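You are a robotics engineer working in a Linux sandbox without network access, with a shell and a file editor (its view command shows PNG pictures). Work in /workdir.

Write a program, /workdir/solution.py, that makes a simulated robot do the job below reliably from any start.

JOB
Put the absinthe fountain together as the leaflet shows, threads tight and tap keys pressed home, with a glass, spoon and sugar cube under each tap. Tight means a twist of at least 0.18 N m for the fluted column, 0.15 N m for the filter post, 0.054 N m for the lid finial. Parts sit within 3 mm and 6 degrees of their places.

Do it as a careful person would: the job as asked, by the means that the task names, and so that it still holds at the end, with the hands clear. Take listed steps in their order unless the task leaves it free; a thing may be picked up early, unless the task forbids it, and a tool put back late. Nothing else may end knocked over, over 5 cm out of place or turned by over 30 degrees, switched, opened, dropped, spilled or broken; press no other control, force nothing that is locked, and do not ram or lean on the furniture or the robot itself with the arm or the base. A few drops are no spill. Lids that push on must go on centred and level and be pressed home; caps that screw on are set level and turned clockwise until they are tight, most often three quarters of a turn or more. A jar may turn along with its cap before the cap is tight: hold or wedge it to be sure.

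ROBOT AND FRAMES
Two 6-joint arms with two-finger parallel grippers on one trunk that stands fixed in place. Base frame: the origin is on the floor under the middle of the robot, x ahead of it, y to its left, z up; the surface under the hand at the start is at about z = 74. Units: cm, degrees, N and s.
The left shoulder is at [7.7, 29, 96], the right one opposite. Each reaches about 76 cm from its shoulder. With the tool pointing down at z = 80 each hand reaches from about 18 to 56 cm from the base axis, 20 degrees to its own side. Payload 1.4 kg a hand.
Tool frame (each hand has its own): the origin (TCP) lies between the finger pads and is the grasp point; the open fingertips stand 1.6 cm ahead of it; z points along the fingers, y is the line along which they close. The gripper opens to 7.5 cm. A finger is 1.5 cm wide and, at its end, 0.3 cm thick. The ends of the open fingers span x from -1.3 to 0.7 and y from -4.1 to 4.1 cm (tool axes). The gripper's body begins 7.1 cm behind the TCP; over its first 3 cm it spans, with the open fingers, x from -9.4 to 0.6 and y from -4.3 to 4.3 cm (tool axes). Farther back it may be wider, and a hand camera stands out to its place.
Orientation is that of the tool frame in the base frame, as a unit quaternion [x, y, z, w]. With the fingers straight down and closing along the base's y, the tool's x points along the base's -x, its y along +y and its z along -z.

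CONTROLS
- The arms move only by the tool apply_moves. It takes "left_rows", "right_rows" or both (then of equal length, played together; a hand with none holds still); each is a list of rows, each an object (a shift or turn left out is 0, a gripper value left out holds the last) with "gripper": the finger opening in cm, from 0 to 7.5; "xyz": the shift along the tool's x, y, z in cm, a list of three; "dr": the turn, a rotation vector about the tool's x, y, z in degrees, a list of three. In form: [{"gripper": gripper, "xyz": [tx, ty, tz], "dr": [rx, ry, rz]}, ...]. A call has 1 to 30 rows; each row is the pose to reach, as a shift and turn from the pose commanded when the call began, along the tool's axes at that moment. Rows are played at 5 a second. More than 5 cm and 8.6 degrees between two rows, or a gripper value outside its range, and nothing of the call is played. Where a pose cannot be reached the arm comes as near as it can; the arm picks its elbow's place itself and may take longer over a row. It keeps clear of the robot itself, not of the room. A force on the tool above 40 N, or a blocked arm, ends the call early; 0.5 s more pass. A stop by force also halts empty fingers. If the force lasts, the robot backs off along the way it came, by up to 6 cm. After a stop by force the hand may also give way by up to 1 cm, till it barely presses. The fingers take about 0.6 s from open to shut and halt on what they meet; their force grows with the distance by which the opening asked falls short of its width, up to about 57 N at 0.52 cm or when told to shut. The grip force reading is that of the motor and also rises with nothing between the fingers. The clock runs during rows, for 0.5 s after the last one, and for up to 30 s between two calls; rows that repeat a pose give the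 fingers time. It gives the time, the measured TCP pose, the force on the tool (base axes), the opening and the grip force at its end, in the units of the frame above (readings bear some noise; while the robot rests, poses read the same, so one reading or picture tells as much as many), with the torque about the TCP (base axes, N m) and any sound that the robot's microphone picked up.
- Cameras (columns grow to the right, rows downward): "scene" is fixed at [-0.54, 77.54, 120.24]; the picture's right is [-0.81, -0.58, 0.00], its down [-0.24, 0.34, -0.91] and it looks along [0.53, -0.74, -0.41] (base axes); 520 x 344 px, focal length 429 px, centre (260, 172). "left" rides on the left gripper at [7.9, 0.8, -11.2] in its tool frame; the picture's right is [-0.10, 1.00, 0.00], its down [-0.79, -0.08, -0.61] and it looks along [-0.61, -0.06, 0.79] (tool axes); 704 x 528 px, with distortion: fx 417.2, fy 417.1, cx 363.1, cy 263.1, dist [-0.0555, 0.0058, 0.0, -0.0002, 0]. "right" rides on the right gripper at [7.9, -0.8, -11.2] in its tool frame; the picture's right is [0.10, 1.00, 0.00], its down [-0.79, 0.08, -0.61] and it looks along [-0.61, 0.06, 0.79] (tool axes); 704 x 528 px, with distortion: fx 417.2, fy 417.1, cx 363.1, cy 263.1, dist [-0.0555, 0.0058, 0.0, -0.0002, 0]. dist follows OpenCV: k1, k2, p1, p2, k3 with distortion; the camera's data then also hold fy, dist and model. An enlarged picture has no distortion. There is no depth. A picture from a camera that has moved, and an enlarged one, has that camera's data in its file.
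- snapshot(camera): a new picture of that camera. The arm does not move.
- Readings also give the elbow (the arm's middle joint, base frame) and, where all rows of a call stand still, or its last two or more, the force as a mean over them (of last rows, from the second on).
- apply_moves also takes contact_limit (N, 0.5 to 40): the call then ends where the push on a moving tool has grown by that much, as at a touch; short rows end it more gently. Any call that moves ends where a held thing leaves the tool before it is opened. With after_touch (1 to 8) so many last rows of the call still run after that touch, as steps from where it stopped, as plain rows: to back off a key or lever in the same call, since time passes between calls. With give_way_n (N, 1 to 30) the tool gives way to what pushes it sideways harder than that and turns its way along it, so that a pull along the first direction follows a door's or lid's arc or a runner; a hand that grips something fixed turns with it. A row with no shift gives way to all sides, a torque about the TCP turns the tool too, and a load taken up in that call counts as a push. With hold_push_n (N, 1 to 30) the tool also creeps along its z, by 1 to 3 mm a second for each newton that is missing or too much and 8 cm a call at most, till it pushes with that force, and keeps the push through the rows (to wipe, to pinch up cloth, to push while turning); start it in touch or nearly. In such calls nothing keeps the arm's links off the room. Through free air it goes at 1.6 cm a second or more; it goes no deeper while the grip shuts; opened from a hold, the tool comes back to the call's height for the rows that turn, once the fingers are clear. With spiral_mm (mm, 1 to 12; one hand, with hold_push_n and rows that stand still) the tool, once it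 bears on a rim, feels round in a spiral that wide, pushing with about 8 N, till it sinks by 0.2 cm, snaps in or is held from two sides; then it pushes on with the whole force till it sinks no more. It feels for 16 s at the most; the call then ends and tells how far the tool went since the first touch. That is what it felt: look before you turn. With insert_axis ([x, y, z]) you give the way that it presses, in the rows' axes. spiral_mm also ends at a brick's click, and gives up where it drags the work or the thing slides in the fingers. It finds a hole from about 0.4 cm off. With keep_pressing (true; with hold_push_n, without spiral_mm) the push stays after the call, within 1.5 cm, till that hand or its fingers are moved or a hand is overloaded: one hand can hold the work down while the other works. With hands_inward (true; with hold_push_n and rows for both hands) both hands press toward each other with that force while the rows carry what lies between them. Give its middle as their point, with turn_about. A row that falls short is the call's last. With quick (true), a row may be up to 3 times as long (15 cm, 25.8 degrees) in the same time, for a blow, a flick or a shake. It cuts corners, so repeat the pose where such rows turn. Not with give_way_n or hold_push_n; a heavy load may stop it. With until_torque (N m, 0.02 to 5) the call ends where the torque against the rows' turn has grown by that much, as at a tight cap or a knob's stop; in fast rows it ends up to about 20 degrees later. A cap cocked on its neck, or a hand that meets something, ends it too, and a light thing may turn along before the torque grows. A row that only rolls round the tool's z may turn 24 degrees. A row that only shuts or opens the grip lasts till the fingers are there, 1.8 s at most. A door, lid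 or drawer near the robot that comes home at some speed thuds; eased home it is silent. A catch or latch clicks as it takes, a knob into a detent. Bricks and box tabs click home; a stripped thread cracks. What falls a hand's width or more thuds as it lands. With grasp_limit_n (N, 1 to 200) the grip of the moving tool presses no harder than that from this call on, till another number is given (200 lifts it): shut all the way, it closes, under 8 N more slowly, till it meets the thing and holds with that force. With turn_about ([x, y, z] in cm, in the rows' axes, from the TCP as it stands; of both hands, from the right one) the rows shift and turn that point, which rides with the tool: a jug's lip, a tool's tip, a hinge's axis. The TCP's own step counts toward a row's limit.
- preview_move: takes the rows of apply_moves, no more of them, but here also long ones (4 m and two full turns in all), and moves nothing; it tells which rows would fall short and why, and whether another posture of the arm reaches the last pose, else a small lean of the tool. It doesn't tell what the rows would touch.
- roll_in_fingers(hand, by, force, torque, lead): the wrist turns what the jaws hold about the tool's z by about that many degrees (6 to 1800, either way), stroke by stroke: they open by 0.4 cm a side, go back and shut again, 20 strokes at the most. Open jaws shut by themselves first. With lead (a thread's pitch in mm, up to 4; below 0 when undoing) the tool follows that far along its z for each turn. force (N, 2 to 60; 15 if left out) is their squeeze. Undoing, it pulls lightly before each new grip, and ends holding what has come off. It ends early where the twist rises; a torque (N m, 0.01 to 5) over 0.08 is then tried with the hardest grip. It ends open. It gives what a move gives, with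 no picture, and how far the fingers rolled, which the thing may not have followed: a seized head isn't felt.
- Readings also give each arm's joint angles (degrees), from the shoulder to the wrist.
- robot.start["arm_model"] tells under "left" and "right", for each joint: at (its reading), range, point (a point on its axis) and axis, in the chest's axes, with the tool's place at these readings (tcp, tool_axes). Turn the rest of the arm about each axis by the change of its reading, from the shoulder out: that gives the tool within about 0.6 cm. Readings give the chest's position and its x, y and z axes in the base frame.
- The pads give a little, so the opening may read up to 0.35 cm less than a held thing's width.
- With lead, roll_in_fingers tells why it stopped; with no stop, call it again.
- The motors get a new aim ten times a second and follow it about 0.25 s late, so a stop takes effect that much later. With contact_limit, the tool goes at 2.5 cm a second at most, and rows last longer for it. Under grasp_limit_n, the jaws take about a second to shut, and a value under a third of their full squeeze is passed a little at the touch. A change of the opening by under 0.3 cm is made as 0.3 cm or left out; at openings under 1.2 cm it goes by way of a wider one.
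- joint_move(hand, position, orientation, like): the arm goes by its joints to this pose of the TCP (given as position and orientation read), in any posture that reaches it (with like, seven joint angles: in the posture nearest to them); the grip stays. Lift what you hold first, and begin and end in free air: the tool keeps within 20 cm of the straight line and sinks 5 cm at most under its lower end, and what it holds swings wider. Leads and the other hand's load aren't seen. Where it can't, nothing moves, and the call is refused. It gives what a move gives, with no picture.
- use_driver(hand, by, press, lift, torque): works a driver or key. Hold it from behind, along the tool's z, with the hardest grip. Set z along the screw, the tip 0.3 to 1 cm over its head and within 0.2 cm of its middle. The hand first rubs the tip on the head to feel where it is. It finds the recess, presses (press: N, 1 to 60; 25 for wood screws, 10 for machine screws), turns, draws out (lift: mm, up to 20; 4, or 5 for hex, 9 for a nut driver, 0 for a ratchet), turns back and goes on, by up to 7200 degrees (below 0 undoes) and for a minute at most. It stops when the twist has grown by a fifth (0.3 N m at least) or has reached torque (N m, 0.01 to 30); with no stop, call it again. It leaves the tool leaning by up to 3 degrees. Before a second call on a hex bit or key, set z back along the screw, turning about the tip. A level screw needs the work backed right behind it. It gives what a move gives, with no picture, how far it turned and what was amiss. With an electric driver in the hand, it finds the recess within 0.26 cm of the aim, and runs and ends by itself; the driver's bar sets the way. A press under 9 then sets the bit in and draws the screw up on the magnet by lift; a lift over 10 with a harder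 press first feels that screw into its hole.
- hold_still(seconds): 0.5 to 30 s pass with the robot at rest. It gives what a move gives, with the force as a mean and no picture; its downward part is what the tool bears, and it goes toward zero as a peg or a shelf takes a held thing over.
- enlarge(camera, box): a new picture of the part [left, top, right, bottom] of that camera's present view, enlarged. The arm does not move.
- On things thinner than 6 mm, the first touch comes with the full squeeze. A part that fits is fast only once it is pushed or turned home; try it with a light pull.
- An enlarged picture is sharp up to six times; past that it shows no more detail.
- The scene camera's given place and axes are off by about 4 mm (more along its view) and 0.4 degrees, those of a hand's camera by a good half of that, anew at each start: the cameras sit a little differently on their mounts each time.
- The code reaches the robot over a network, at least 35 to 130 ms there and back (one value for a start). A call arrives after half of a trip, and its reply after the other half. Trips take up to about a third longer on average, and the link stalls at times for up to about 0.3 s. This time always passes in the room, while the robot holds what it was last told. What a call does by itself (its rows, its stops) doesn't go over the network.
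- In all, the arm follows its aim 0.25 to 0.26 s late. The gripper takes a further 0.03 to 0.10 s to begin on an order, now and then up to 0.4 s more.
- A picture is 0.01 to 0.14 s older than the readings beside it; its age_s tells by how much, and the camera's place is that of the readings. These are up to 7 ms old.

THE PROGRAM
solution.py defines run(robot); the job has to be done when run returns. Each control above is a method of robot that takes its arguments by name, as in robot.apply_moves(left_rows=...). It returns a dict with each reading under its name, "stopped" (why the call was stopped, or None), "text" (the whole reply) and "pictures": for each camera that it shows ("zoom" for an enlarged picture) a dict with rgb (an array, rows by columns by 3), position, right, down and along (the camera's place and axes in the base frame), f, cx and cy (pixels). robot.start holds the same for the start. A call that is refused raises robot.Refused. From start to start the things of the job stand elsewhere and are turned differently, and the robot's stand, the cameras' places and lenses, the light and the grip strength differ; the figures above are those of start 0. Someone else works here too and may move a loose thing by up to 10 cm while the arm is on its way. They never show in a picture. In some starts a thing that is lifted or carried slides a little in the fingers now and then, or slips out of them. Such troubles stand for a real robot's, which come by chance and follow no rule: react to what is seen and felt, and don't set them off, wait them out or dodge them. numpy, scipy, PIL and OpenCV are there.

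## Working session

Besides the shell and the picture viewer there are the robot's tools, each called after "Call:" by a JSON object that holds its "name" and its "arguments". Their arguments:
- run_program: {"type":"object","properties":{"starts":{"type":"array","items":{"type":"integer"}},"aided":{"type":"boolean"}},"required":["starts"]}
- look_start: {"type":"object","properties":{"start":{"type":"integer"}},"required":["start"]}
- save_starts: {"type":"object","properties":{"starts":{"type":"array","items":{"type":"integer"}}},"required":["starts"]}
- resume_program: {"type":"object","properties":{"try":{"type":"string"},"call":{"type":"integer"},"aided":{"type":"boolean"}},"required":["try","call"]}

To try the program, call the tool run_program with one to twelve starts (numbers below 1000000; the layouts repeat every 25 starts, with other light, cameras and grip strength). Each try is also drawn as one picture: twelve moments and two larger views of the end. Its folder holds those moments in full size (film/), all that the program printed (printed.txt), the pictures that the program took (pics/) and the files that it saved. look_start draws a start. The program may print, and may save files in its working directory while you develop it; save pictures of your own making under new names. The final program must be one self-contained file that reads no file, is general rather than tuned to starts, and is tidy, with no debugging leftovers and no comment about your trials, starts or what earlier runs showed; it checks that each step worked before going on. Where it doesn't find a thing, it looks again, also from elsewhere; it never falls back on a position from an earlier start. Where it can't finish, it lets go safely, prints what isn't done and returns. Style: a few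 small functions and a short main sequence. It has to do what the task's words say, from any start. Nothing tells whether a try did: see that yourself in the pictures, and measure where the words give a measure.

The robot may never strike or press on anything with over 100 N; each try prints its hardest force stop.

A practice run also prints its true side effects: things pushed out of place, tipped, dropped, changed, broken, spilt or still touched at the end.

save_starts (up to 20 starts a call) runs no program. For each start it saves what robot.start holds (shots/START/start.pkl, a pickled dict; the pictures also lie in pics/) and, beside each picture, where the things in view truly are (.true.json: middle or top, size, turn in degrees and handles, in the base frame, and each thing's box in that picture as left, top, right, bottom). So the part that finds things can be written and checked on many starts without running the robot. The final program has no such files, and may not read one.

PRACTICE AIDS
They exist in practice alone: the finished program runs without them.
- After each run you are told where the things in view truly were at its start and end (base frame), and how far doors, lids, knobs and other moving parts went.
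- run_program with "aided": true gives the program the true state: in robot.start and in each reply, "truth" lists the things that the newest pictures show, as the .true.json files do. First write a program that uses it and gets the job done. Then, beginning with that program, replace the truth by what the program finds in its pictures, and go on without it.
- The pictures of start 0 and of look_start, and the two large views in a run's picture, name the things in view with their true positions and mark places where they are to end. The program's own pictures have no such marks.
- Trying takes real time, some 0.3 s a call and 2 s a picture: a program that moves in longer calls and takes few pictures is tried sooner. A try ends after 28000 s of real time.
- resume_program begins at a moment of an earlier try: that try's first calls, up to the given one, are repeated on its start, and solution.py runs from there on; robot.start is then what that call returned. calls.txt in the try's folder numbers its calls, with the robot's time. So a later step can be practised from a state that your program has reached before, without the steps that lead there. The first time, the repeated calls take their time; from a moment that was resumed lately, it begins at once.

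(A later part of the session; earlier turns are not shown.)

```bash
cd /workdir; wc -l src/*.py; ls runs | tail -20; free -m
```

```text
   123 src/a_head.py
   216 src/b_shapes.py
   104 src/c_arm.py
   137 src/d_filter.py
   129 src/e_vision.py
   304 src/f_motion.py
   174 src/g_world.py
   337 src/h_find.py
   247 src/k_plan.py
   289 src/m_hands.py
   180 src/r_job.py
  2240 total
029_start2
030_start2
031_start2
032_start2
033_start2
034_start0
034_start1
034_start3
034_start6
035_start6
036_start0
037_start0
037_start1
037_start3
037_start5
037_start7
037_start9
038_start0
039_start0
040_start0
               total        used        free      shared  buff/cache   available
Mem:            3984         277        3783          13          96        3707
Swap:              0           0           0
```

```bash
cd /workdir; cat src/a_head.py src/b_shapes.py src/c_arm.py
```

```text
"""Puts the absinthe fountain together.

Every part has a small solid model. The models' edges are fitted to the camera pictures, and one
Kalman filter holds the places of the parts together with the errors of the arms and cameras.
Lengths are in cm, angles in degrees, forces in N; poses are 4 x 4 matrices.
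"""
import collections
import contextlib
import itertools

import cv2
import numpy as np
from scipy.spatial import ConvexHull, cKDTree
from scipy.spatial.transform import Rotation

cv2.setNumThreads(1)
RNG = np.random.default_rng(0)
TABLE = 74.0
UP = np.array([0.0, 0.0, 1.0])


class Failed(Exception):
    """A step did not work out."""


class Lost(Failed):
    """A thing is not where it was believed to be."""

    def __init__(self, thing, message):
        super().__init__(message)
        self.thing = thing


class Blocked(Failed):
    """There is no way to do a step; nothing has moved."""


class Resisted(Failed):
    """A turn met the twist that it was to stop at."""


# ---------------------------------------------------------------- poses

def norm(v):
    return float(np.linalg.norm(v))


def unit(v):
    return v / np.maximum(np.linalg.norm(v, axis=-1, keepdims=True), 1e-9)


def pose(p=(0, 0, 0), turn=(0, 0, 0)):
    """The pose at p, turned by a rotation vector."""
    T = np.eye(4)
    T[:3, :3] = cv2.Rodrigues(np.radians(np.asarray(turn, float)))[0]
    T[:3, 3] = p
    return T


def spin(angle):
    return pose(turn=(0, 0, angle))


def rise(height):
    return pose((0, 0, height))


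def inv(T):
    out = np.eye(4)
    out[:3, :3] = T[:3, :3].T
    out[:3, 3] = -T[:3, :3].T @ T[:3, 3]
    return out


def apply(T, points):
    return np.asarray(points, float) @ T[:3, :3].T + T[:3, 3]


def moved(T, p):
    """T with its origin at p."""
    out = T.copy()
    out[:3, 3] = p
    return out


def turn_of(T):
    return Rotation.from_matrix(T[:3, :3]).as_rotvec(degrees=True)


def twist(x):
    """The pose for a small turn x[:3] and shift x[3:]."""
    return pose(x[3:], x[:3])


def untwist(T):
    return np.r_[turn_of(T), T[:3, 3]]


def adjoint(T):
    """Carries a twist from T's own axes to its parent's."""
    R, (x, y, z) = T[:3, :3], T[:3, 3]
    A = np.zeros((6, 6))
    A[:3, :3] = A[3:, 3:] = R
    A[3:, :3] = np.radians([[0, -z, y], [z, 0, -x], [-y, x, 0]]) @ R
    return A


def heading(v):
    return np.degrees(np.arctan2(v[1], v[0]))


def wrap(angle, period=360):
    return (angle + period / 2) % period - period / 2


def lean(T):
    """How far T's z is from upright."""
    return np.degrees(np.arccos(np.clip(T[2, 2], -1, 1)))


def aimed(p, yaw, pitch, roll=0):
    """The tool at p, heading along yaw and pointing pitch below the horizon."""
    return pose(p, (0, 0, yaw)) @ pose(turn=(0, 90 + pitch, 0)) @ spin(roll)


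# ---------------------------------------------------------------- solid models

def along(a, b, step):
    """Points spread over the line from a to b."""
    n = max(1, int(round(norm(np.subtract(b, a)) / step)))
    return np.asarray(a, float) + np.outer((np.arange(n) + 0.5) / n, np.subtract(b, a))


def circle(r, z=0.0, x=0.0, y=0.0, n=40):
    a = np.linspace(0, 2 * np.pi, n + 1)
    return np.c_[x + r * np.cos(a), y + r * np.sin(a), np.full(n + 1, z)]


class Lathe:
    """A turned solid. Its outline (r, z) runs from the bottom outward, up and back in."""

    def __init__(self, outline, at=None, step=0.2):
        self.at, self.step = np.eye(4) if at is None else at, step
        self.outline = rz = np.array(outline, float)
        run = np.diff(rz, axis=0)
        self.normals = unit(np.c_[run[:, 1], -run[:, 0]])
        faces = np.r_[self.normals[:1], self.normals, self.normals[-1:]]
        rings = []
        for (r, z), a, b in zip(rz, faces, faces[1:]):
            if r > 0.1:
                out = circle(1, n=int(np.clip(6.3 * r / step, 14, 80)))[:-1]
                rings.append(np.c_[out * r + z * UP, np.cross(UP, out), out * a[0] + a[1] * UP,
                                   out * b[0] + b[1] * UP, np.full(len(out), a @ b < 0.8)])
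        self.creases = np.concatenate(rings)
        sides = [(along(a, b, step), n, unit(b - a)) for a, b, n in zip(rz, rz[1:], self.normals) if abs(n[0]) > 0.3]
        self.sides = np.concatenate([np.c_[p, np.tile(np.r_[n, t], (len(p), 1))] for p, n, t in sides])

    def limbs(self, eye):
        """Where the round sides turn away from the eye: points, directions, normals."""
        r, z, nr, nz, tr, tz = self.sides.T
        c = (nr * r - nz * (eye[2] - z)) / (nr * (norm(eye[:2]) + 1e-6))
        out = []
        for sign in (1, -1):
            a = np.arctan2(eye[1], eye[0]) + sign * np.arccos(np.clip(c, -1, 1))
            x, y = np.cos(a), np.sin(a)
            out.append(np.c_[r * x, r * y, z, tr * x, tr * y, tz, nr * x, nr * y, nz][abs(c) < 1])
        return np.concatenate(out)

    def hides(self, points, eye):
        """How many of its walls lie between each point and the eye."""
        d = eye - points
        (r0, z0), (r1, z1) = self.outline[:-1].T, self.outline[1:].T
        px, py, pz, dx, dy, dz = np.c_[points, d].T[:, :, None]
        dz1 = np.where(abs(z1 - z0) < 1e-4, 1e-4, z1 - z0)
        u0, du = (pz - z0) / dz1, dz / dz1
        ra, rb = r0 + (r1 - r0) * u0, (r1 - r0) * du
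        a, b, c = dx * dx + dy * dy - rb * rb, px * dx + py * dy - ra * rb, px * px + py * py - ra * ra
        root = b * b - a * c
        t = (-b + np.sqrt(abs(root)) * np.array([1, -1])[:, None, None]) / (a + 1e-12)
        return ((root > 0) & (t > 0) & (t < 1) & (abs(u0 + t * du - 0.5) <= 0.5)).sum((0, 2))

    def surface(self, step):
        rz = np.concatenate([along(a, b, step) for a, b in zip(self.outline, self.outline[1:])] + [self.outline])
        return np.concatenate([circle(r, z, n=int(6.3 * r / step) + 4) for r, z in rz])


class Hull:
    """A convex solid round some corners. Without `sharp`, only its outline shows."""

    def __init__(self, corners, step=0.2, sharp=True):
        self.at, self.hull = np.eye(4), ConvexHull(np.array(corners, float))
        self.planes = np.unique(self.hull.equations.round(6), axis=0)
        creases = []
        for i, face in enumerate(self.hull.simplices):
            for k, j in enumerate(self.hull.neighbors[i]):
                n, m = self.hull.equations[[i, j], :3]
                if j > i and n @ m < 0.9999:
                    a, b = self.hull.points[np.delete(face, k)]
                    p = along(a, b, step)
                    creases.append(np.c_[p, np.tile(np.r_[unit(b - a), n, m, sharp and n @ m < 0.6], (len(p), 1))])
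        self.creases = np.concatenate(creases)

    def limbs(self, eye):
        return np.zeros((0, 9))

    def gap(self, points):
        """About how far the points lie outside."""
        return (points @ self.planes[:, :3].T + self.planes[:, 3]).max(-1)

    def hides(self, points, eye):
        here, there = (x @ self.planes[:, :3].T + self.planes[:, 3] for x in (points, eye))
        t = here / (here - there + 1e-12)
        enter, leave = np.where(here > there, t, 0).max(1), np.where(here < there, t, 1).min(1)
        return (np.maximum(enter, 0) < np.minimum(leave, 1))

    def surface(self, step):
        out = []
        for a, b, c in self.hull.points[self.hull.simplices]:
            n = int(max(norm(a - b), norm(a - c), norm(b - c)) / step) + 1
            u, v = np.mgrid[:n + 1, :n + 1].reshape(2, -1) / n
            out.append((a + np.outer(u, b - a) + np.outer(v, c - a))[u + v < 1.001])
        return np.concatenate(out)


class Mark:
    """A line drawn on a face that looks along normal."""

    def __init__(self, line, normal=UP, step=0.2):
        self.at, line = np.eye(4), np.array(line, float)
        runs = [(along(a, b, step), unit(b - a)) for a, b in zip(line, line[1:])]
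        self.creases = np.concatenate([np.c_[p, np.tile(np.r_[t, normal, normal, 1], (len(p), 1))] for p, t in runs])

    def limbs(self, eye):
        return np.zeros((0, 9))

    def hides(self, points, eye):
        return np.zeros(len(points), bool)

    def surface(self, step):
        return self.creases[:, :3]


def box(x, y, z, step=0.2, sharp=True):
    return Hull(list(itertools.product(x, y, z)), step, sharp)


def thinned(points, step):
    return points[np.unique((points / step).round(), axis=0, return_index=True)[1]]


class Shape:
    """Several solids that make up one thing. Pieces in `bulk` take up room but show no edges."""

    def __init__(self, *pieces, bulk=(), clear=False, step=0.5):
        self.pieces, self.solids, self.clear = pieces, pieces + tuple(bulk), clear
        self.round = len(self.solids) == 1 and isinstance(self.solids[0], Lathe)
        self.cloud = thinned(np.concatenate([apply(s.at, s.surface(step)) for s in self.solids]), step * 0.8)
        self.middle = (self.cloud.min(0) + self.cloud.max(0)) / 2
        self.radius = np.linalg.norm(self.cloud - self.middle, axis=1).max()

    def hides(self, points, eye):
        """Which points it hides from the eye (both in its own axes). Glass shows what is in it, but distorts what is behind."""
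        hidden = np.zeros(len(points), bool)
        rays = unit(points - eye)
        near = np.linalg.norm(np.cross(self.middle - eye, rays), axis=1) < self.radius + 0.3
        for s in self.solids if near.any() else ():
            hidden[near] |= s.hides(apply(inv(s.at), points[near]), apply(inv(s.at), eye)) > self.clear
        return hidden

    def edges(self, eye):
        """The edge points that the eye sees, and the edges' directions there."""
        out = []
        for s in self.pieces:
            local, c = apply(inv(s.at), eye), s.creases
            a, b = (((local - c[:, :3]) * c[:, k:k + 3]).sum(1) > 0 for k in (6, 9))
            keep = (a != b) | ((c[:, 12] > 0) & (a | self.clear))
            e = np.r_[np.c_[c[:, :6], unit(c[:, 6:9] + c[:, 9:12])][keep], s.limbs(local)]
            out.append(np.c_[apply(s.at, e[:, :3]), e[:, 3:6] @ s.at[:3, :3].T, e[:, 6:] @ s.at[:3, :3].T])
        e = np.concatenate(out)
        e = e if self.clear else e[~self.hides(e[:, :3] + 0.04 * e[:, 6:], eye)]
        return e[:, :3], e[:, 3:6]


def spoon_shape():
    half = [(-4.6, 0), (-3.15, 1.12), (-0.4, 1.65), (0.4, 1.65), (3.15, 1.12), (4.2, 0.45), (9.5, 0.67), (10.15, 0.2)]
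    rim = [(x, y, 0.2) for x, y in half] + [(x, -y, 0.2) for x, y in half[::-1]]
    slots = [Mark([(s * x + d, -w, 0.2), (s * x + d, w, 0.2)], step=0.4)
             for x, w in ((0.5, 1.0), (1.5, 0.9), (2.4, 0.6)) for s in (1, -1) for d in (0.1, -0.1)]
    blade = Hull([(x, s * y, z) for x, y in half[:6] for s in (1, -1) for z in (0, 0.15)])
    return Shape(Mark(rim), *slots, bulk=[blade, box((4.2, 10), (-0.45, 0.45), (0, 0.15))])


def crosspiece_shape():
    tap = [(0, 0.1), (0.25, 0.1), (0.3, 0.96), (0.86, 1.4), (0.86, 3), (0.43, 3), (0.43, 1.6), (0, 1.6)]
    hub = [(0.46, 0), (1.7, 0), (1.7, 2.88), (1.58, 3), (0.46, 3), (0.46, 0)]
    arms = [Lathe([(0.38, 1.8), (0.38, 9.1)], pose((0, 0, 2.05), (0, 90 * s, 0)), 0.35) for s in (1, -1)]
    return Shape(Lathe(hub), Lathe(tap, pose((10, 0, 0))), Lathe(tap, pose((-10, 0, 0))), *arms)


def key_shape():
    paddle = [np.multiply(signs, (1.15, 0.3, 0.75) - 0.13 * inward) + 2.25 * UP
              for signs in itertools.product((1, -1), repeat=3) for inward in 1 - np.eye(3)]
    return Shape(Lathe([(0, 0), (0.27, 0), (0.4, 0.22), (0.4, 1.2), (0.7, 1.2), (0.7, 1.5), (0, 1.5)], step=0.12),
                 Hull(paddle, 0.12, sharp=False), step=0.4)


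SHAPES = {
    "plinth": Shape(box((-15, 15), (-5.5, 5.5), (0, 1.6), 0.5), Mark(circle(3, 1.6, 10), step=0.5),
                    Mark(circle(3, 1.6, -10), step=0.5), Lathe([(0.39, 1.6), (0.39, 4.9), (0.3, 5), (0, 5)]), step=0.8),
    "foot": Shape(Lathe([(0.46, 0), (2.9, 0), (2.9, 0.3), (2, 0.5), (1.3, 1.1), (1.3, 2.2), (0.46, 2.2), (0.46, 0)])),
    "column": Shape(Lathe([(0, 0), (1.4, 0), (1.4, 0.6), (1.15, 0.93), (1.15, 10.2), (1.4, 10.2), (1.4, 10.8), (0.39, 10.8),
                           (0.39, 17.45), (0.28, 17.6), (0, 17.6)], step=0.25)),
    "knop": Shape(Lathe([(0.46, 0), (1.2, 0), (1.5, 0.17), (1.6, 0.45), (1.6, 1.1), (1.5, 1.38), (1.15, 1.56), (0.46, 1.6),
                         (0.46, 0)])),
    "crosspiece": crosspiece_shape(),
    "gasket": Shape(Lathe([(0.46, 0), (1.8, 0), (1.8, 0.5), (0.46, 0.5), (0.46, 0)])),
    "stand": Shape(Lathe([(0, 0), (1.5, 0), (1.5, 0.5), (0.8, 0.5), (0.8, 1.4), (0.35, 1.4), (0.35, 2.2), (0, 2.2)])),
    "bowl": Shape(Lathe([(2.4, 0), (3.5, 0.45), (4.25, 1.3), (4.95, 4), (4.9, 4.8), (4.5, 8.2), (4.5, 9), (4.2, 9), (4.2, 8.9)],
                        step=0.35), clear=True),
    "post": Shape(Lathe([(0.44, 1), (0.44, 0), (1.2, 0), (1.2, 0.4), (0.85, 0.6), (0.85, 5.9), (1.3, 6.1), (1.3, 7.59),
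                         (1.19, 7.7), (0, 7.7)])),
    "lid": Shape(Lathe([(0, 0), (4.05, 0), (4.05, 0.6), (4.65, 0.6), (4.65, 0.75), (3.2, 1.55), (0.9, 2.2), (0.9, 3.4),
                        (0.3, 3.4), (0.3, 4.3), (0.2, 4.4), (0, 4.4)], step=0.25)),
    "finial": Shape(Lathe([(0.35, 1), (0.35, 0), (1, 0), (1.11, 0.1), (1.11, 1.1), (0.66, 1.36), (0.76, 1.6), (0.87, 1.92),
                           (0.79, 2.3), (0.55, 2.7), (0, 3.2)], step=0.12)),
    "key": key_shape(),
    "saucer": Shape(Lathe([(0, 0), (2.9, 0), (2.9, 1.4), (2.65, 1.4), (2.65, 0.3), (0, 0.3)], step=0.3)),
    "glass": Shape(Lathe([(2.42, 0), (2.42, 0.15), (0.95, 0.5), (0.72, 0.65), (0.6, 0.9), (0.6, 1.9), (0.75, 2.2), (1.15, 2.62),
                          (1.55, 3.15), (1.64, 3.5), (1.56, 4.05), (1.36, 4.55), (1.37, 4.75), (2.4, 6.3), (3.06, 10.5),
                          (2.93, 10.5), (2.93, 10.4)], step=0.3), clear=True),
    "spoon": spoon_shape(),
    "sugar": Shape(box((-0.8, 0.8), (-0.8, 0.8), (0, 1.5), 0.12)),
    "rack": Shape(box((-9.5, 9.5), (-2.5, 2.5), (0, 1.8), 0.4), Mark(circle(0.46, 1.8, 3.5, n=14)),
                  Mark(circle(0.46, 1.8, 7.5, n=14)),
                  bulk=[Lathe([(0.35, 1.8), (0.35, 2.8), (0, 2.8)], pose((x, 0, 0))) for x in (-2.2, -7.3)], step=0.7),
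    "rest": Shape(box((-4.75, 4.75), (-4.75, 4.75), (0, 0.6), 0.4),
                  *[box((x - 0.38, x + 0.38), (-4.75, 4.75), (0.6, 1.5), 0.4) for x in (-3.15, 3.15)], step=0.7),
    "leaflet": Shape(Hull([(x, y, z) for x, z in ((0, 0), (14.85, 25.7), (15.3, 25.5), (15.3, 0)) for y in (-21, 21)], 1), step=1.2),
}


# ---------------------------------------------------------------- the arms' geometry
# side is 1 for the left arm and -1 for the right; poses here are relative to the shoulder.

LIMITS = np.array([[-85, 85], [-86, 116], [30, 173], [-86, 86], [18, 162], [-116, 116]], float)
HOME_ANGLES = np.array([0, 0, 90, 90, 90, 0], float)
JOINT_POINTS = np.array([[0, 0, 0], [2, 0, 0], [2, 0, 26.4], [26.5, 0, 32.4], [26.5, 0, 25], [26.5, 0, 20]])
HOME_TOOL = pose((22.1, 0, 8.37), (0, 180, 0))
LINK_WEIGHTS = [(1, (2, 0, 13), 12), (2, (14, 0, 31), 10), (3, (27, 0, 27), 4.5), (4, (26.5, 0, 22), 4), (5, (26, 0, 16), 7)]


def joint_axes(side):
    return np.array([[0, 0, -side], [0, 1, 0], [0, 1, 0], [0, 1, 0], [side, 0, 0], [0, 0, side]], float)


def links(side, q):
    """How each link lies, as a motion from the home posture."""
    T, out = np.eye(4), []
    for point, axis, angle in zip(JOINT_POINTS, joint_axes(side), q - HOME_ANGLES):
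        step = pose(turn=axis * angle)
        step[:3, 3] = point - step[:3, :3] @ point
        T = T @ step
        out.append(T)
    return np.array(out)


def forward(side, q):
    return links(side, q)[-1] @ HOME_TOOL


def joint_lines(side, frames):
    """A point on each joint's axis, and that axis."""
    return (np.einsum("nij,nj->ni", frames[:, :3, :3], JOINT_POINTS) + frames[:, :3, 3],
            np.einsum("nij,nj->ni", frames[:, :3, :3], joint_axes(side)))


def levers(side, q, point=(0, 0, 0)):
    """How a point in tool axes moves per radian of each joint; also each joint's torque per force there."""
    frames = links(side, q)
    points, axes = joint_lines(side, frames)
    return np.cross(axes, apply(frames[-1] @ HOME_TOOL, point) - points)


def gravity_torques(side, q):
    frames, torques = links(side, q), np.zeros(6)
    points, axes = joint_lines(side, frames)
    for link, centre, weight in LINK_WEIGHTS:
        torques[:link + 1] -= weight * np.cross(axes, apply(frames[link], centre) - points)[:link + 1, 2] / 100
    return torques


def inverse(side, T):
    """The joint angles for tool poses; not numbers beyond the arm's length."""
    x, y, z, p = np.moveaxis(T[..., :3, :], (-1, -2), (0, 1))
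    wrist = p - 4.4 * x - 16.63 * z
    h = np.arctan2(wrist[1], wrist[0])
    c, s = np.cos(h), np.sin(h)
    dip = (np.arctan2(c * z[0] + s * z[1], z[2]) + 1) % (2 * np.pi) - 1
    u, v = np.hypot(*wrist[:2]) - 2 - 7.4 * np.sin(dip), wrist[2] - 7.4 * np.cos(dip)
    upper, fore = 26.4, np.hypot(24.5, 6)
    bend = (u * u + v * v - upper ** 2 - fore ** 2) / (2 * upper * fore)
    bend = np.arccos(np.where(abs(bend) < 1, bend, np.nan))
    q2 = np.arctan2(u, v) - np.arctan2(fore * np.sin(bend), upper + fore * np.cos(bend))
    q3 = bend + np.arctan2(6, 24.5)
    x0 = np.array([c * np.cos(dip), s * np.cos(dip), -np.sin(dip)])
    q5 = np.pi / 2 + side * np.arcsin(np.clip(c * z[1] - s * z[0], -1, 1))
    return np.degrees(np.stack([-side * h, q2, q3, dip - q2 - q3, q5, side * np.arctan2((y * x0).sum(0), (x * x0).sum(0))], -1))


def finger_hulls(sign):
    """One finger in tool axes, with its pad at y = 0."""
    tip = [(0.75, 0, 1.6), (0.75, 0.15, 1.6), (-0.3, 0, 1.6), (-0.3, 0.15, 1.6)]
    waist = [(0.75, 0, -1.3), (0.75, 0.62, -1.3), (-2.9, 0, -1.3), (-2.7, 0.5, -1.3)]
    knee = [(0.75, 0.05, -3.5), (0.75, 1.6, -3.5), (-4.9, 0.05, -3.5), (-4.7, 1.3, -3.5)]
    root = [(0.8, 0.2, -7), (0.8, 2.35, -7), (0.8, 2.35, -5.3), (-9.3, 0.2, -5.4), (-9.3, 2.35, -5.6), (-9.3, 2.35, -7),
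            (-9.3, 0.2, -7)]
    return [Hull(np.array(a + b) * (1, sign, 1), 2) for a, b in ((tip, waist), (waist, knee), (knee, root))]


def rod(a, b, r):
    """A six-sided bar from a to b."""
    a, b = np.array(a, float), np.array(b, float)
    u = unit(np.cross(b - a, (0.1, 1, 0.2)))
    ring = circle(r * 1.08, n=6)[:-1, :2] @ [u, unit(np.cross(b - a, u))]
    return Hull(np.r_[a + ring, b + ring], 5)


def balls(hull, step, radius):
    """Points over a hull's surface, each with the room that it needs."""
    points = thinned(hull.surface(step / 2), step)
    return np.c_[np.r_[points, hull.hull.points], np.full(len(points) + len(hull.hull.points), radius)]


FINGERS = {s: Shape(bulk=finger_hulls(s), step=2) for s in (1, -1)}
PALM = Shape(bulk=[box((-9.4, 1), (-4.3, 4.3), (-10.5, -6.2), 5), rod((-4.4, 0, -10), (-4.4, 0, -20), 2.9)], step=2)
STALK = Shape(bulk=[rod((-1.5, 0, -12), (8, 0, -12), 0.7),
                    Hull([(8.7 + x, y, -11.9 + z) for x, z in ((1.7, 0), (0, 1.7), (-1.7, 0), (0, -1.7)) for y in (-2, 2)], 5)],
              step=2)
LINKS = {1: Shape(bulk=[rod((2, 0, -8), (2, 0, 28), 4.5)], step=4), 2: Shape(bulk=[rod((0, 0, 29), (28, 0, 32.4), 4)], step=4),
         3: Shape(bulk=[rod((26.5, 0, 34), (26.5, 0, 25), 3.6), rod((29, 0, 25), (36.3, 0, 25), 3.2)], step=3)}
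FINGER_BALLS = np.concatenate([balls(h, *x) for h, x in zip(FINGERS[1].solids, ((0.45, 0), (0.7, 0.1), (1.4, 0.4)))])
PALM_BALLS = np.concatenate([balls(h, 1.6, 0.5) for h in PALM.solids + STALK.solids])
LINK_BALLS = {k: np.concatenate([balls(h, 2.2, 0.8) for h in LINKS[k].solids]) for k in (2, 3)}
```

```bash
cd /workdir; cat src/d_filter.py src/e_vision.py
```

```text
# ---------------------------------------------------------------- what the robot believes

class Filter:
    """The joint uncertainty of all estimates. Each member owns some numbers and corrects itself."""

    def __init__(self):
        self.members, self.cov = [], np.zeros((0, 0))

    def add(self, member, spread):
        n = len(self.cov)
        member.slots = np.arange(n, n + len(spread))
        self.members.append(member)
        self.cov = np.pad(self.cov, (0, len(spread)))
        self.reset(member.slots, spread)

    def reset(self, slots, spread):
        """Forgets what was known of some numbers; spread holds deviations or a covariance."""
        self.cov[slots, :] = self.cov[:, slots] = 0
        self.cov[np.ix_(slots, slots)] = np.diag(np.square(spread)) if np.ndim(spread) == 1 else spread

    def loosen(self, slots, spread):
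        self.cov[slots, slots] += np.square(spread)

    def relative(self, body, base):
        """body's pose in base's axes, and how its twist depends on the filter's numbers."""
        T, H = body.pose, np.zeros((6, len(self.cov)))
        for member, sign in ((body, 1), (base, -1)):
            while member is not None:
                H[:, member.slots] += sign * member.jacobian()
                member = member.parent
        return (T if base is None else inv(base.pose) @ T), adjoint(inv(T)) @ H

    def update(self, H, weight, pull):
        """Takes in a measurement of H's twist, given as an information matrix and vector."""
        PH = self.cov @ H.T
        gain = PH @ np.linalg.inv(np.eye(len(H)) + weight @ H @ PH)
        self.cov -= gain @ weight @ PH.T
        self.cov = (self.cov + self.cov.T) / 2
        step = gain @ pull
        for member in self.members:
            member.correct(step[member.slots])


class Body:
    """A part or a camera, at a pose relative to what carries it."""

    def __init__(self, belief, kind, local, spread, parent=None):
        self.belief, self.kind, self.shape = belief, kind, SHAPES.get(kind)
        self.local, self.parent, self.steps, self.mishaps = local, parent, 0, 0
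        belief.add(self, spread)

    @property
    def pose(self):
        return self.local if self.parent is None else self.parent.pose @ self.local

    @property
    def position(self):
        return self.pose[:3, 3]

    @property
    def centre(self):
        return apply(self.pose, self.shape.middle)

    def jacobian(self):
        return adjoint(self.pose)

    def correct(self, step):
        self.local = self.local @ twist(step)

    def doubt(self, spread):
        """The covariance of its twist for turns round its middle and shifts, given in its parent's axes."""
        A = adjoint(pose(self.shape.middle) @ moved(inv(self.local), 0))
        if self.shape.round:
            A[2] = 0
        return A @ np.diag(np.square(spread)) @ A.T

    def put(self, parent, local, spread):
        """From now on it rides on parent, about there."""
        self.parent, self.local = parent, local
        self.belief.reset(self.slots, self.doubt(spread))

    def loosen(self, spread):
        self.belief.cov[np.ix_(self.slots, self.slots)] += self.doubt(spread)

    def hand_over(self, parent):
        """From now on it rides on parent, where it is believed to be."""
        self.local, H = self.belief.relative(self, parent)
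        self.parent, F = parent, np.eye(len(self.belief.cov))
        F[self.slots] = H
        self.belief.cov = F @ self.belief.cov @ F.T


class Joints:
    """An arm's true posture, and so its tool's pose: the readings plus fixed offsets, sag and play."""

    OFFSETS = np.array([0.6, 0.5, 0.5, 3.5, 3.5, 3.5])
    PLAY = np.array([0.06, 0.04, 0.04, 0.07, 0.1, 0.1])
    SAG = np.array([0, 0.045, 0.035, 0.28, 0.6, 0.5])
    BACKLASH = np.array([0.1, 0, 0, 0, 0, 0])

    def __init__(self, belief, side, shoulder):
        self.belief, self.side, self.parent = belief, side, shoulder
        self.offsets, self.play, self.lag, self.read = np.zeros(6), np.zeros(6), np.zeros(6), HOME_ANGLES
        belief.add(self, np.r_[self.OFFSETS, self.PLAY])

    def sense(self, read, torques=0):
        """Takes new readings. The play of a joint is forgotten as far as it has moved."""
        kept, slots = np.exp(-abs(read - self.read) / 4), self.slots[6:]
        self.belief.cov[slots, :] *= kept[:, None]
        self.belief.cov[:, slots] *= kept
        self.belief.loosen(slots, self.PLAY * np.sqrt(1 - kept ** 2))
        self.lag = np.clip(self.lag + self.read - read, -self.BACKLASH, self.BACKLASH)
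        self.read, self.play, self.torques = read, self.play * kept, torques
        self.sag = self.sag_at(read)
        self.correct(np.zeros(12))

    def sag_at(self, q):
        return self.SAG * (gravity_torques(self.side, q) + self.torques)

    def correct(self, step):
        self.offsets, self.play = self.offsets + step[:6], self.play + step[6:]
        self.angles = self.read + self.offsets + self.sag + self.play + self.lag
        self.frames = links(self.side, self.angles)

    def reading_for(self, q):
        """What the joints will read when they truly stand at q."""
        return q - self.offsets - self.sag_at(q) - self.play * np.exp(-abs(q - self.angles) / 4) - self.lag

    @property
    def pose(self):
        return self.parent.pose @ self.frames[-1] @ HOME_TOOL

    def jacobian(self):
        points, axes = joint_lines(self.side, self.frames)
        return adjoint(self.parent.pose) @ np.tile(np.r_[axes.T, np.radians(np.cross(points, axes)).T], 2)


# ---------------------------------------------------------------- fitting models to pictures

class Picture:
    """A picture with its lens; camera is the body that took it."""

    def __init__(self, data, camera):
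        self.rgb, self.camera, self.f = data["rgb"], camera, data["f"]
        self.centre, self.warp = np.array([data["cx"], data["cy"]]) - 0.5, data.get("dist", (0, 0))[:2]
        self.size, self.slopes = np.array(self.rgb.shape[1::-1]), None

    def project(self, points):
        """Pixels of points given in the camera's axes."""
        xy = points[..., :2] / np.maximum(points[..., 2:], 0.01)
        r2 = np.minimum((xy * xy).sum(-1, keepdims=True), 2)
        return xy * (1 + self.warp[0] * r2 + self.warp[1] * r2 * r2) * self.f + self.centre

    def rays(self, pixels):
        seen = xy = (np.asarray(pixels, float) - self.centre) / self.f
        for _ in range(5):
            r2 = (xy * xy).sum(-1, keepdims=True)
            xy = seen / (1 + self.warp[0] * r2 + self.warp[1] * r2 * r2)
        return np.concatenate([xy, np.ones_like(xy[..., :1])], -1)

    def inside(self, pixels, margin=3):
        return ((pixels > margin) & (pixels < self.size - 1 - margin)).all(-1)

    def find_slopes(self, image=None, blur=0.9):
        image = np.log(self.rgb + np.float32(25)) if image is None else image
        image = cv2.GaussianBlur(image, (0, 0), blur)
        self.slopes = [cv2.Sobel(image, cv2.CV_32F, *d) for d in ((1, 0), (0, 1))]
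        self.grain = 0.02 + 2 * np.median(np.hypot(*[s[::4, ::4] for s in self.slopes]))

    def edge_strength(self, pixels, normals, offsets):
        """For each pixel and offset along its normal: how clear an edge runs across, from 0 to 1."""
        if self.slopes is None:
            self.find_slopes()
        across, lengthwise = 0, 0
        nx, ny = normals.astype(np.float32).T[:, :, None, None]
        for shift in (-1.5, 0, 1.5):
            at = ((pixels + shift * normals[:, ::-1] * (1, -1))[:, None] + normals[:, None] * offsets[:, None])
            gx, gy = (np.atleast_3d(cv2.remap(s, at.astype(np.float32), None, cv2.INTER_LINEAR)) for s in self.slopes)
            across, lengthwise = across + gx * nx + gy * ny, lengthwise + gy * nx - gx * ny
        across, lengthwise = (np.sqrt((x * x).mean(-1)) / 3 for x in (across, lengthwise))
        return np.maximum(across - lengthwise, 0) / (across + self.grain), across


def visible_edges(picture, shape, T, blockers):
    """The shape's edges at T (camera axes): pixels, normals, and how a twist moves them across."""
    points, runs = shape.edges(inv(T)[:3, 3])
    seen = apply(T, points)
    keep = picture.inside(picture.project(seen)) & (seen[:, 2] > 3)
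    for other, there in blockers:
        back = inv(there)
        keep[keep] = ~other.hides(apply(back, seen[keep]), back[:3, 3])
    points, runs, seen = points[keep], runs[keep], seen[keep]
    pixels = picture.project(seen)
    slopes = np.stack([picture.project(seen + 0.01 * axis) - pixels for axis in T[:3, :3].T], -1) / 0.01
    normals = unit(np.einsum("nij,nj->ni", slopes, runs))[:, ::-1] * (1, -1)
    shifts = np.einsum("ni,nij->nj", normals, slopes)
    return pixels, normals, np.c_[np.radians(np.cross(points, shifts)), shifts]


def best_twist(table, offsets, J, start, cov):
    """Searches the likely twists for the one that lays most model edges on picture edges."""
    values, vectors = np.linalg.eigh(cov)
    root = vectors * np.sqrt(np.maximum(values, 1e-12))
    rows, pitch = np.arange(len(J)), offsets[1] - offsets[0]
    best = np.linalg.solve(root, start)[None]
    reach = np.sqrt(((J @ root) ** 2).sum(1).mean())
    for width, count in ((1.2, 700), (0.45, 300), (0.2, 200), (0.08, 150)):
        soft = cv2.GaussianBlur(table, (0, 1), max(0.6, 0.15 * width * reach / pitch))
        tries = np.r_[best, best[RNG.integers(len(best), size=count)] + width * RNG.normal(size=(count, 6))]
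        columns = np.clip(((tries @ root.T - start) @ J.T - offsets[0]) / pitch + 0.5, 0, len(offsets) - 1)
        gain = (soft[rows, columns.astype(int)].mean(1) - soft.mean()) * np.exp(-0.02 * (tries ** 2).sum(1))
        best = tries[np.argsort(-gain)[:4]]
    return root @ best[0]


class Fit:
    """Fits a shape that is expected at T (camera axes), with covariance cov of its twist.

    score is the share of its edges that the picture bears out, least that share in the worst level direction.
    """

    def __init__(self, picture, shape, T, cov, blockers=(), rounds=3):
        self.pose, self.twist, self.score, self.least = T, np.zeros(6), 0.0, 0.0
        depth = max(apply(T, shape.middle)[2], 5)
        tight = max(0.6, 0.018 * picture.f / depth)
        prior = np.linalg.inv(cov + 1e-8 * np.eye(6))
        for step in range(rounds):
            pixels, normals, J = visible_edges(picture, shape, self.pose, blockers)
            if len(J) < 12:
                self.score = 0.0
                return
            doubt = np.sqrt(((J @ cov) * J).sum(1).mean())
            reach = 5 * tight + min(110, 3.5 * doubt * (1, 0.15, 0)[min(step, 2)])
            offsets = np.linspace(-reach, reach, 2 * int(min(reach / 0.7, 45)) + 1)
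            table, raw = picture.edge_strength(pixels, normals, offsets)
            start = self.twist
            if step < 2 and doubt > tight * (1, 6)[step]:
                self.twist = best_twist(table, offsets, J, start, cov if step == 0 else cov * 0.03 + np.outer(start, start))
            self.settle(table, raw, offsets, J, start, prior, tight)
            self.pose = T @ twist(self.twist)
        floor = np.diag(np.square([0.25, 0.25, 0.25, 0, 0, 0]))
        sight = unit(inv(self.pose)[:3, 3] - shape.middle)
        floor[3:, 3:] = (0.012 + 0.15 * depth / picture.f) ** 2 * np.eye(3) + (0.008 * depth) ** 2 * np.outer(sight, sight)
        floor = adjoint(pose(shape.middle)) @ floor @ adjoint(pose(shape.middle)).T
        damping = np.linalg.inv(np.eye(6) + self.weight @ floor)
        self.weight, self.pull = damping @ self.weight, damping @ self.pull

    def settle(self, table, raw, offsets, J, start, prior, tight):
        """Draws the model's edges to the nearest clear ridges of the table."""
        left, mid, right = raw[:, :-2], raw[:, 1:-1], raw[:, 2:]
        pitch = offsets[1] - offsets[0]
        ridges = offsets[1:-1] + pitch * np.clip((left - right) / (2 * (left + right - 2 * mid) - 1e-9), -0.5, 0.5)
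        clear = table[:, 1:-1] ** 2 * ((mid > left) & (mid >= right))
        for width in max(tight, pitch * 0.6) * np.array([2.5, 1.8, 1.3, 1, 1, 1]):
            share = clear * np.exp(-0.5 * ((ridges - (J @ (self.twist - start))[:, None]) / width) ** 2)
            total = share.sum(1)
            goal = (share * ridges).sum(1) / (total + 1e-9) + J @ start
            trust = total / (total + 0.12)
            weighted = J.T * trust * min(1, 40 / len(J)) / tight ** 2
            self.weight, self.pull = weighted @ J, weighted @ goal
            self.twist = np.linalg.solve(self.weight + prior, self.pull)
        level = J[:, 3:5]
        self.score = trust.mean()
        self.least = np.linalg.eigvals(np.linalg.solve(level.T @ level + np.eye(2), level.T * trust @ level)).real.min()
```

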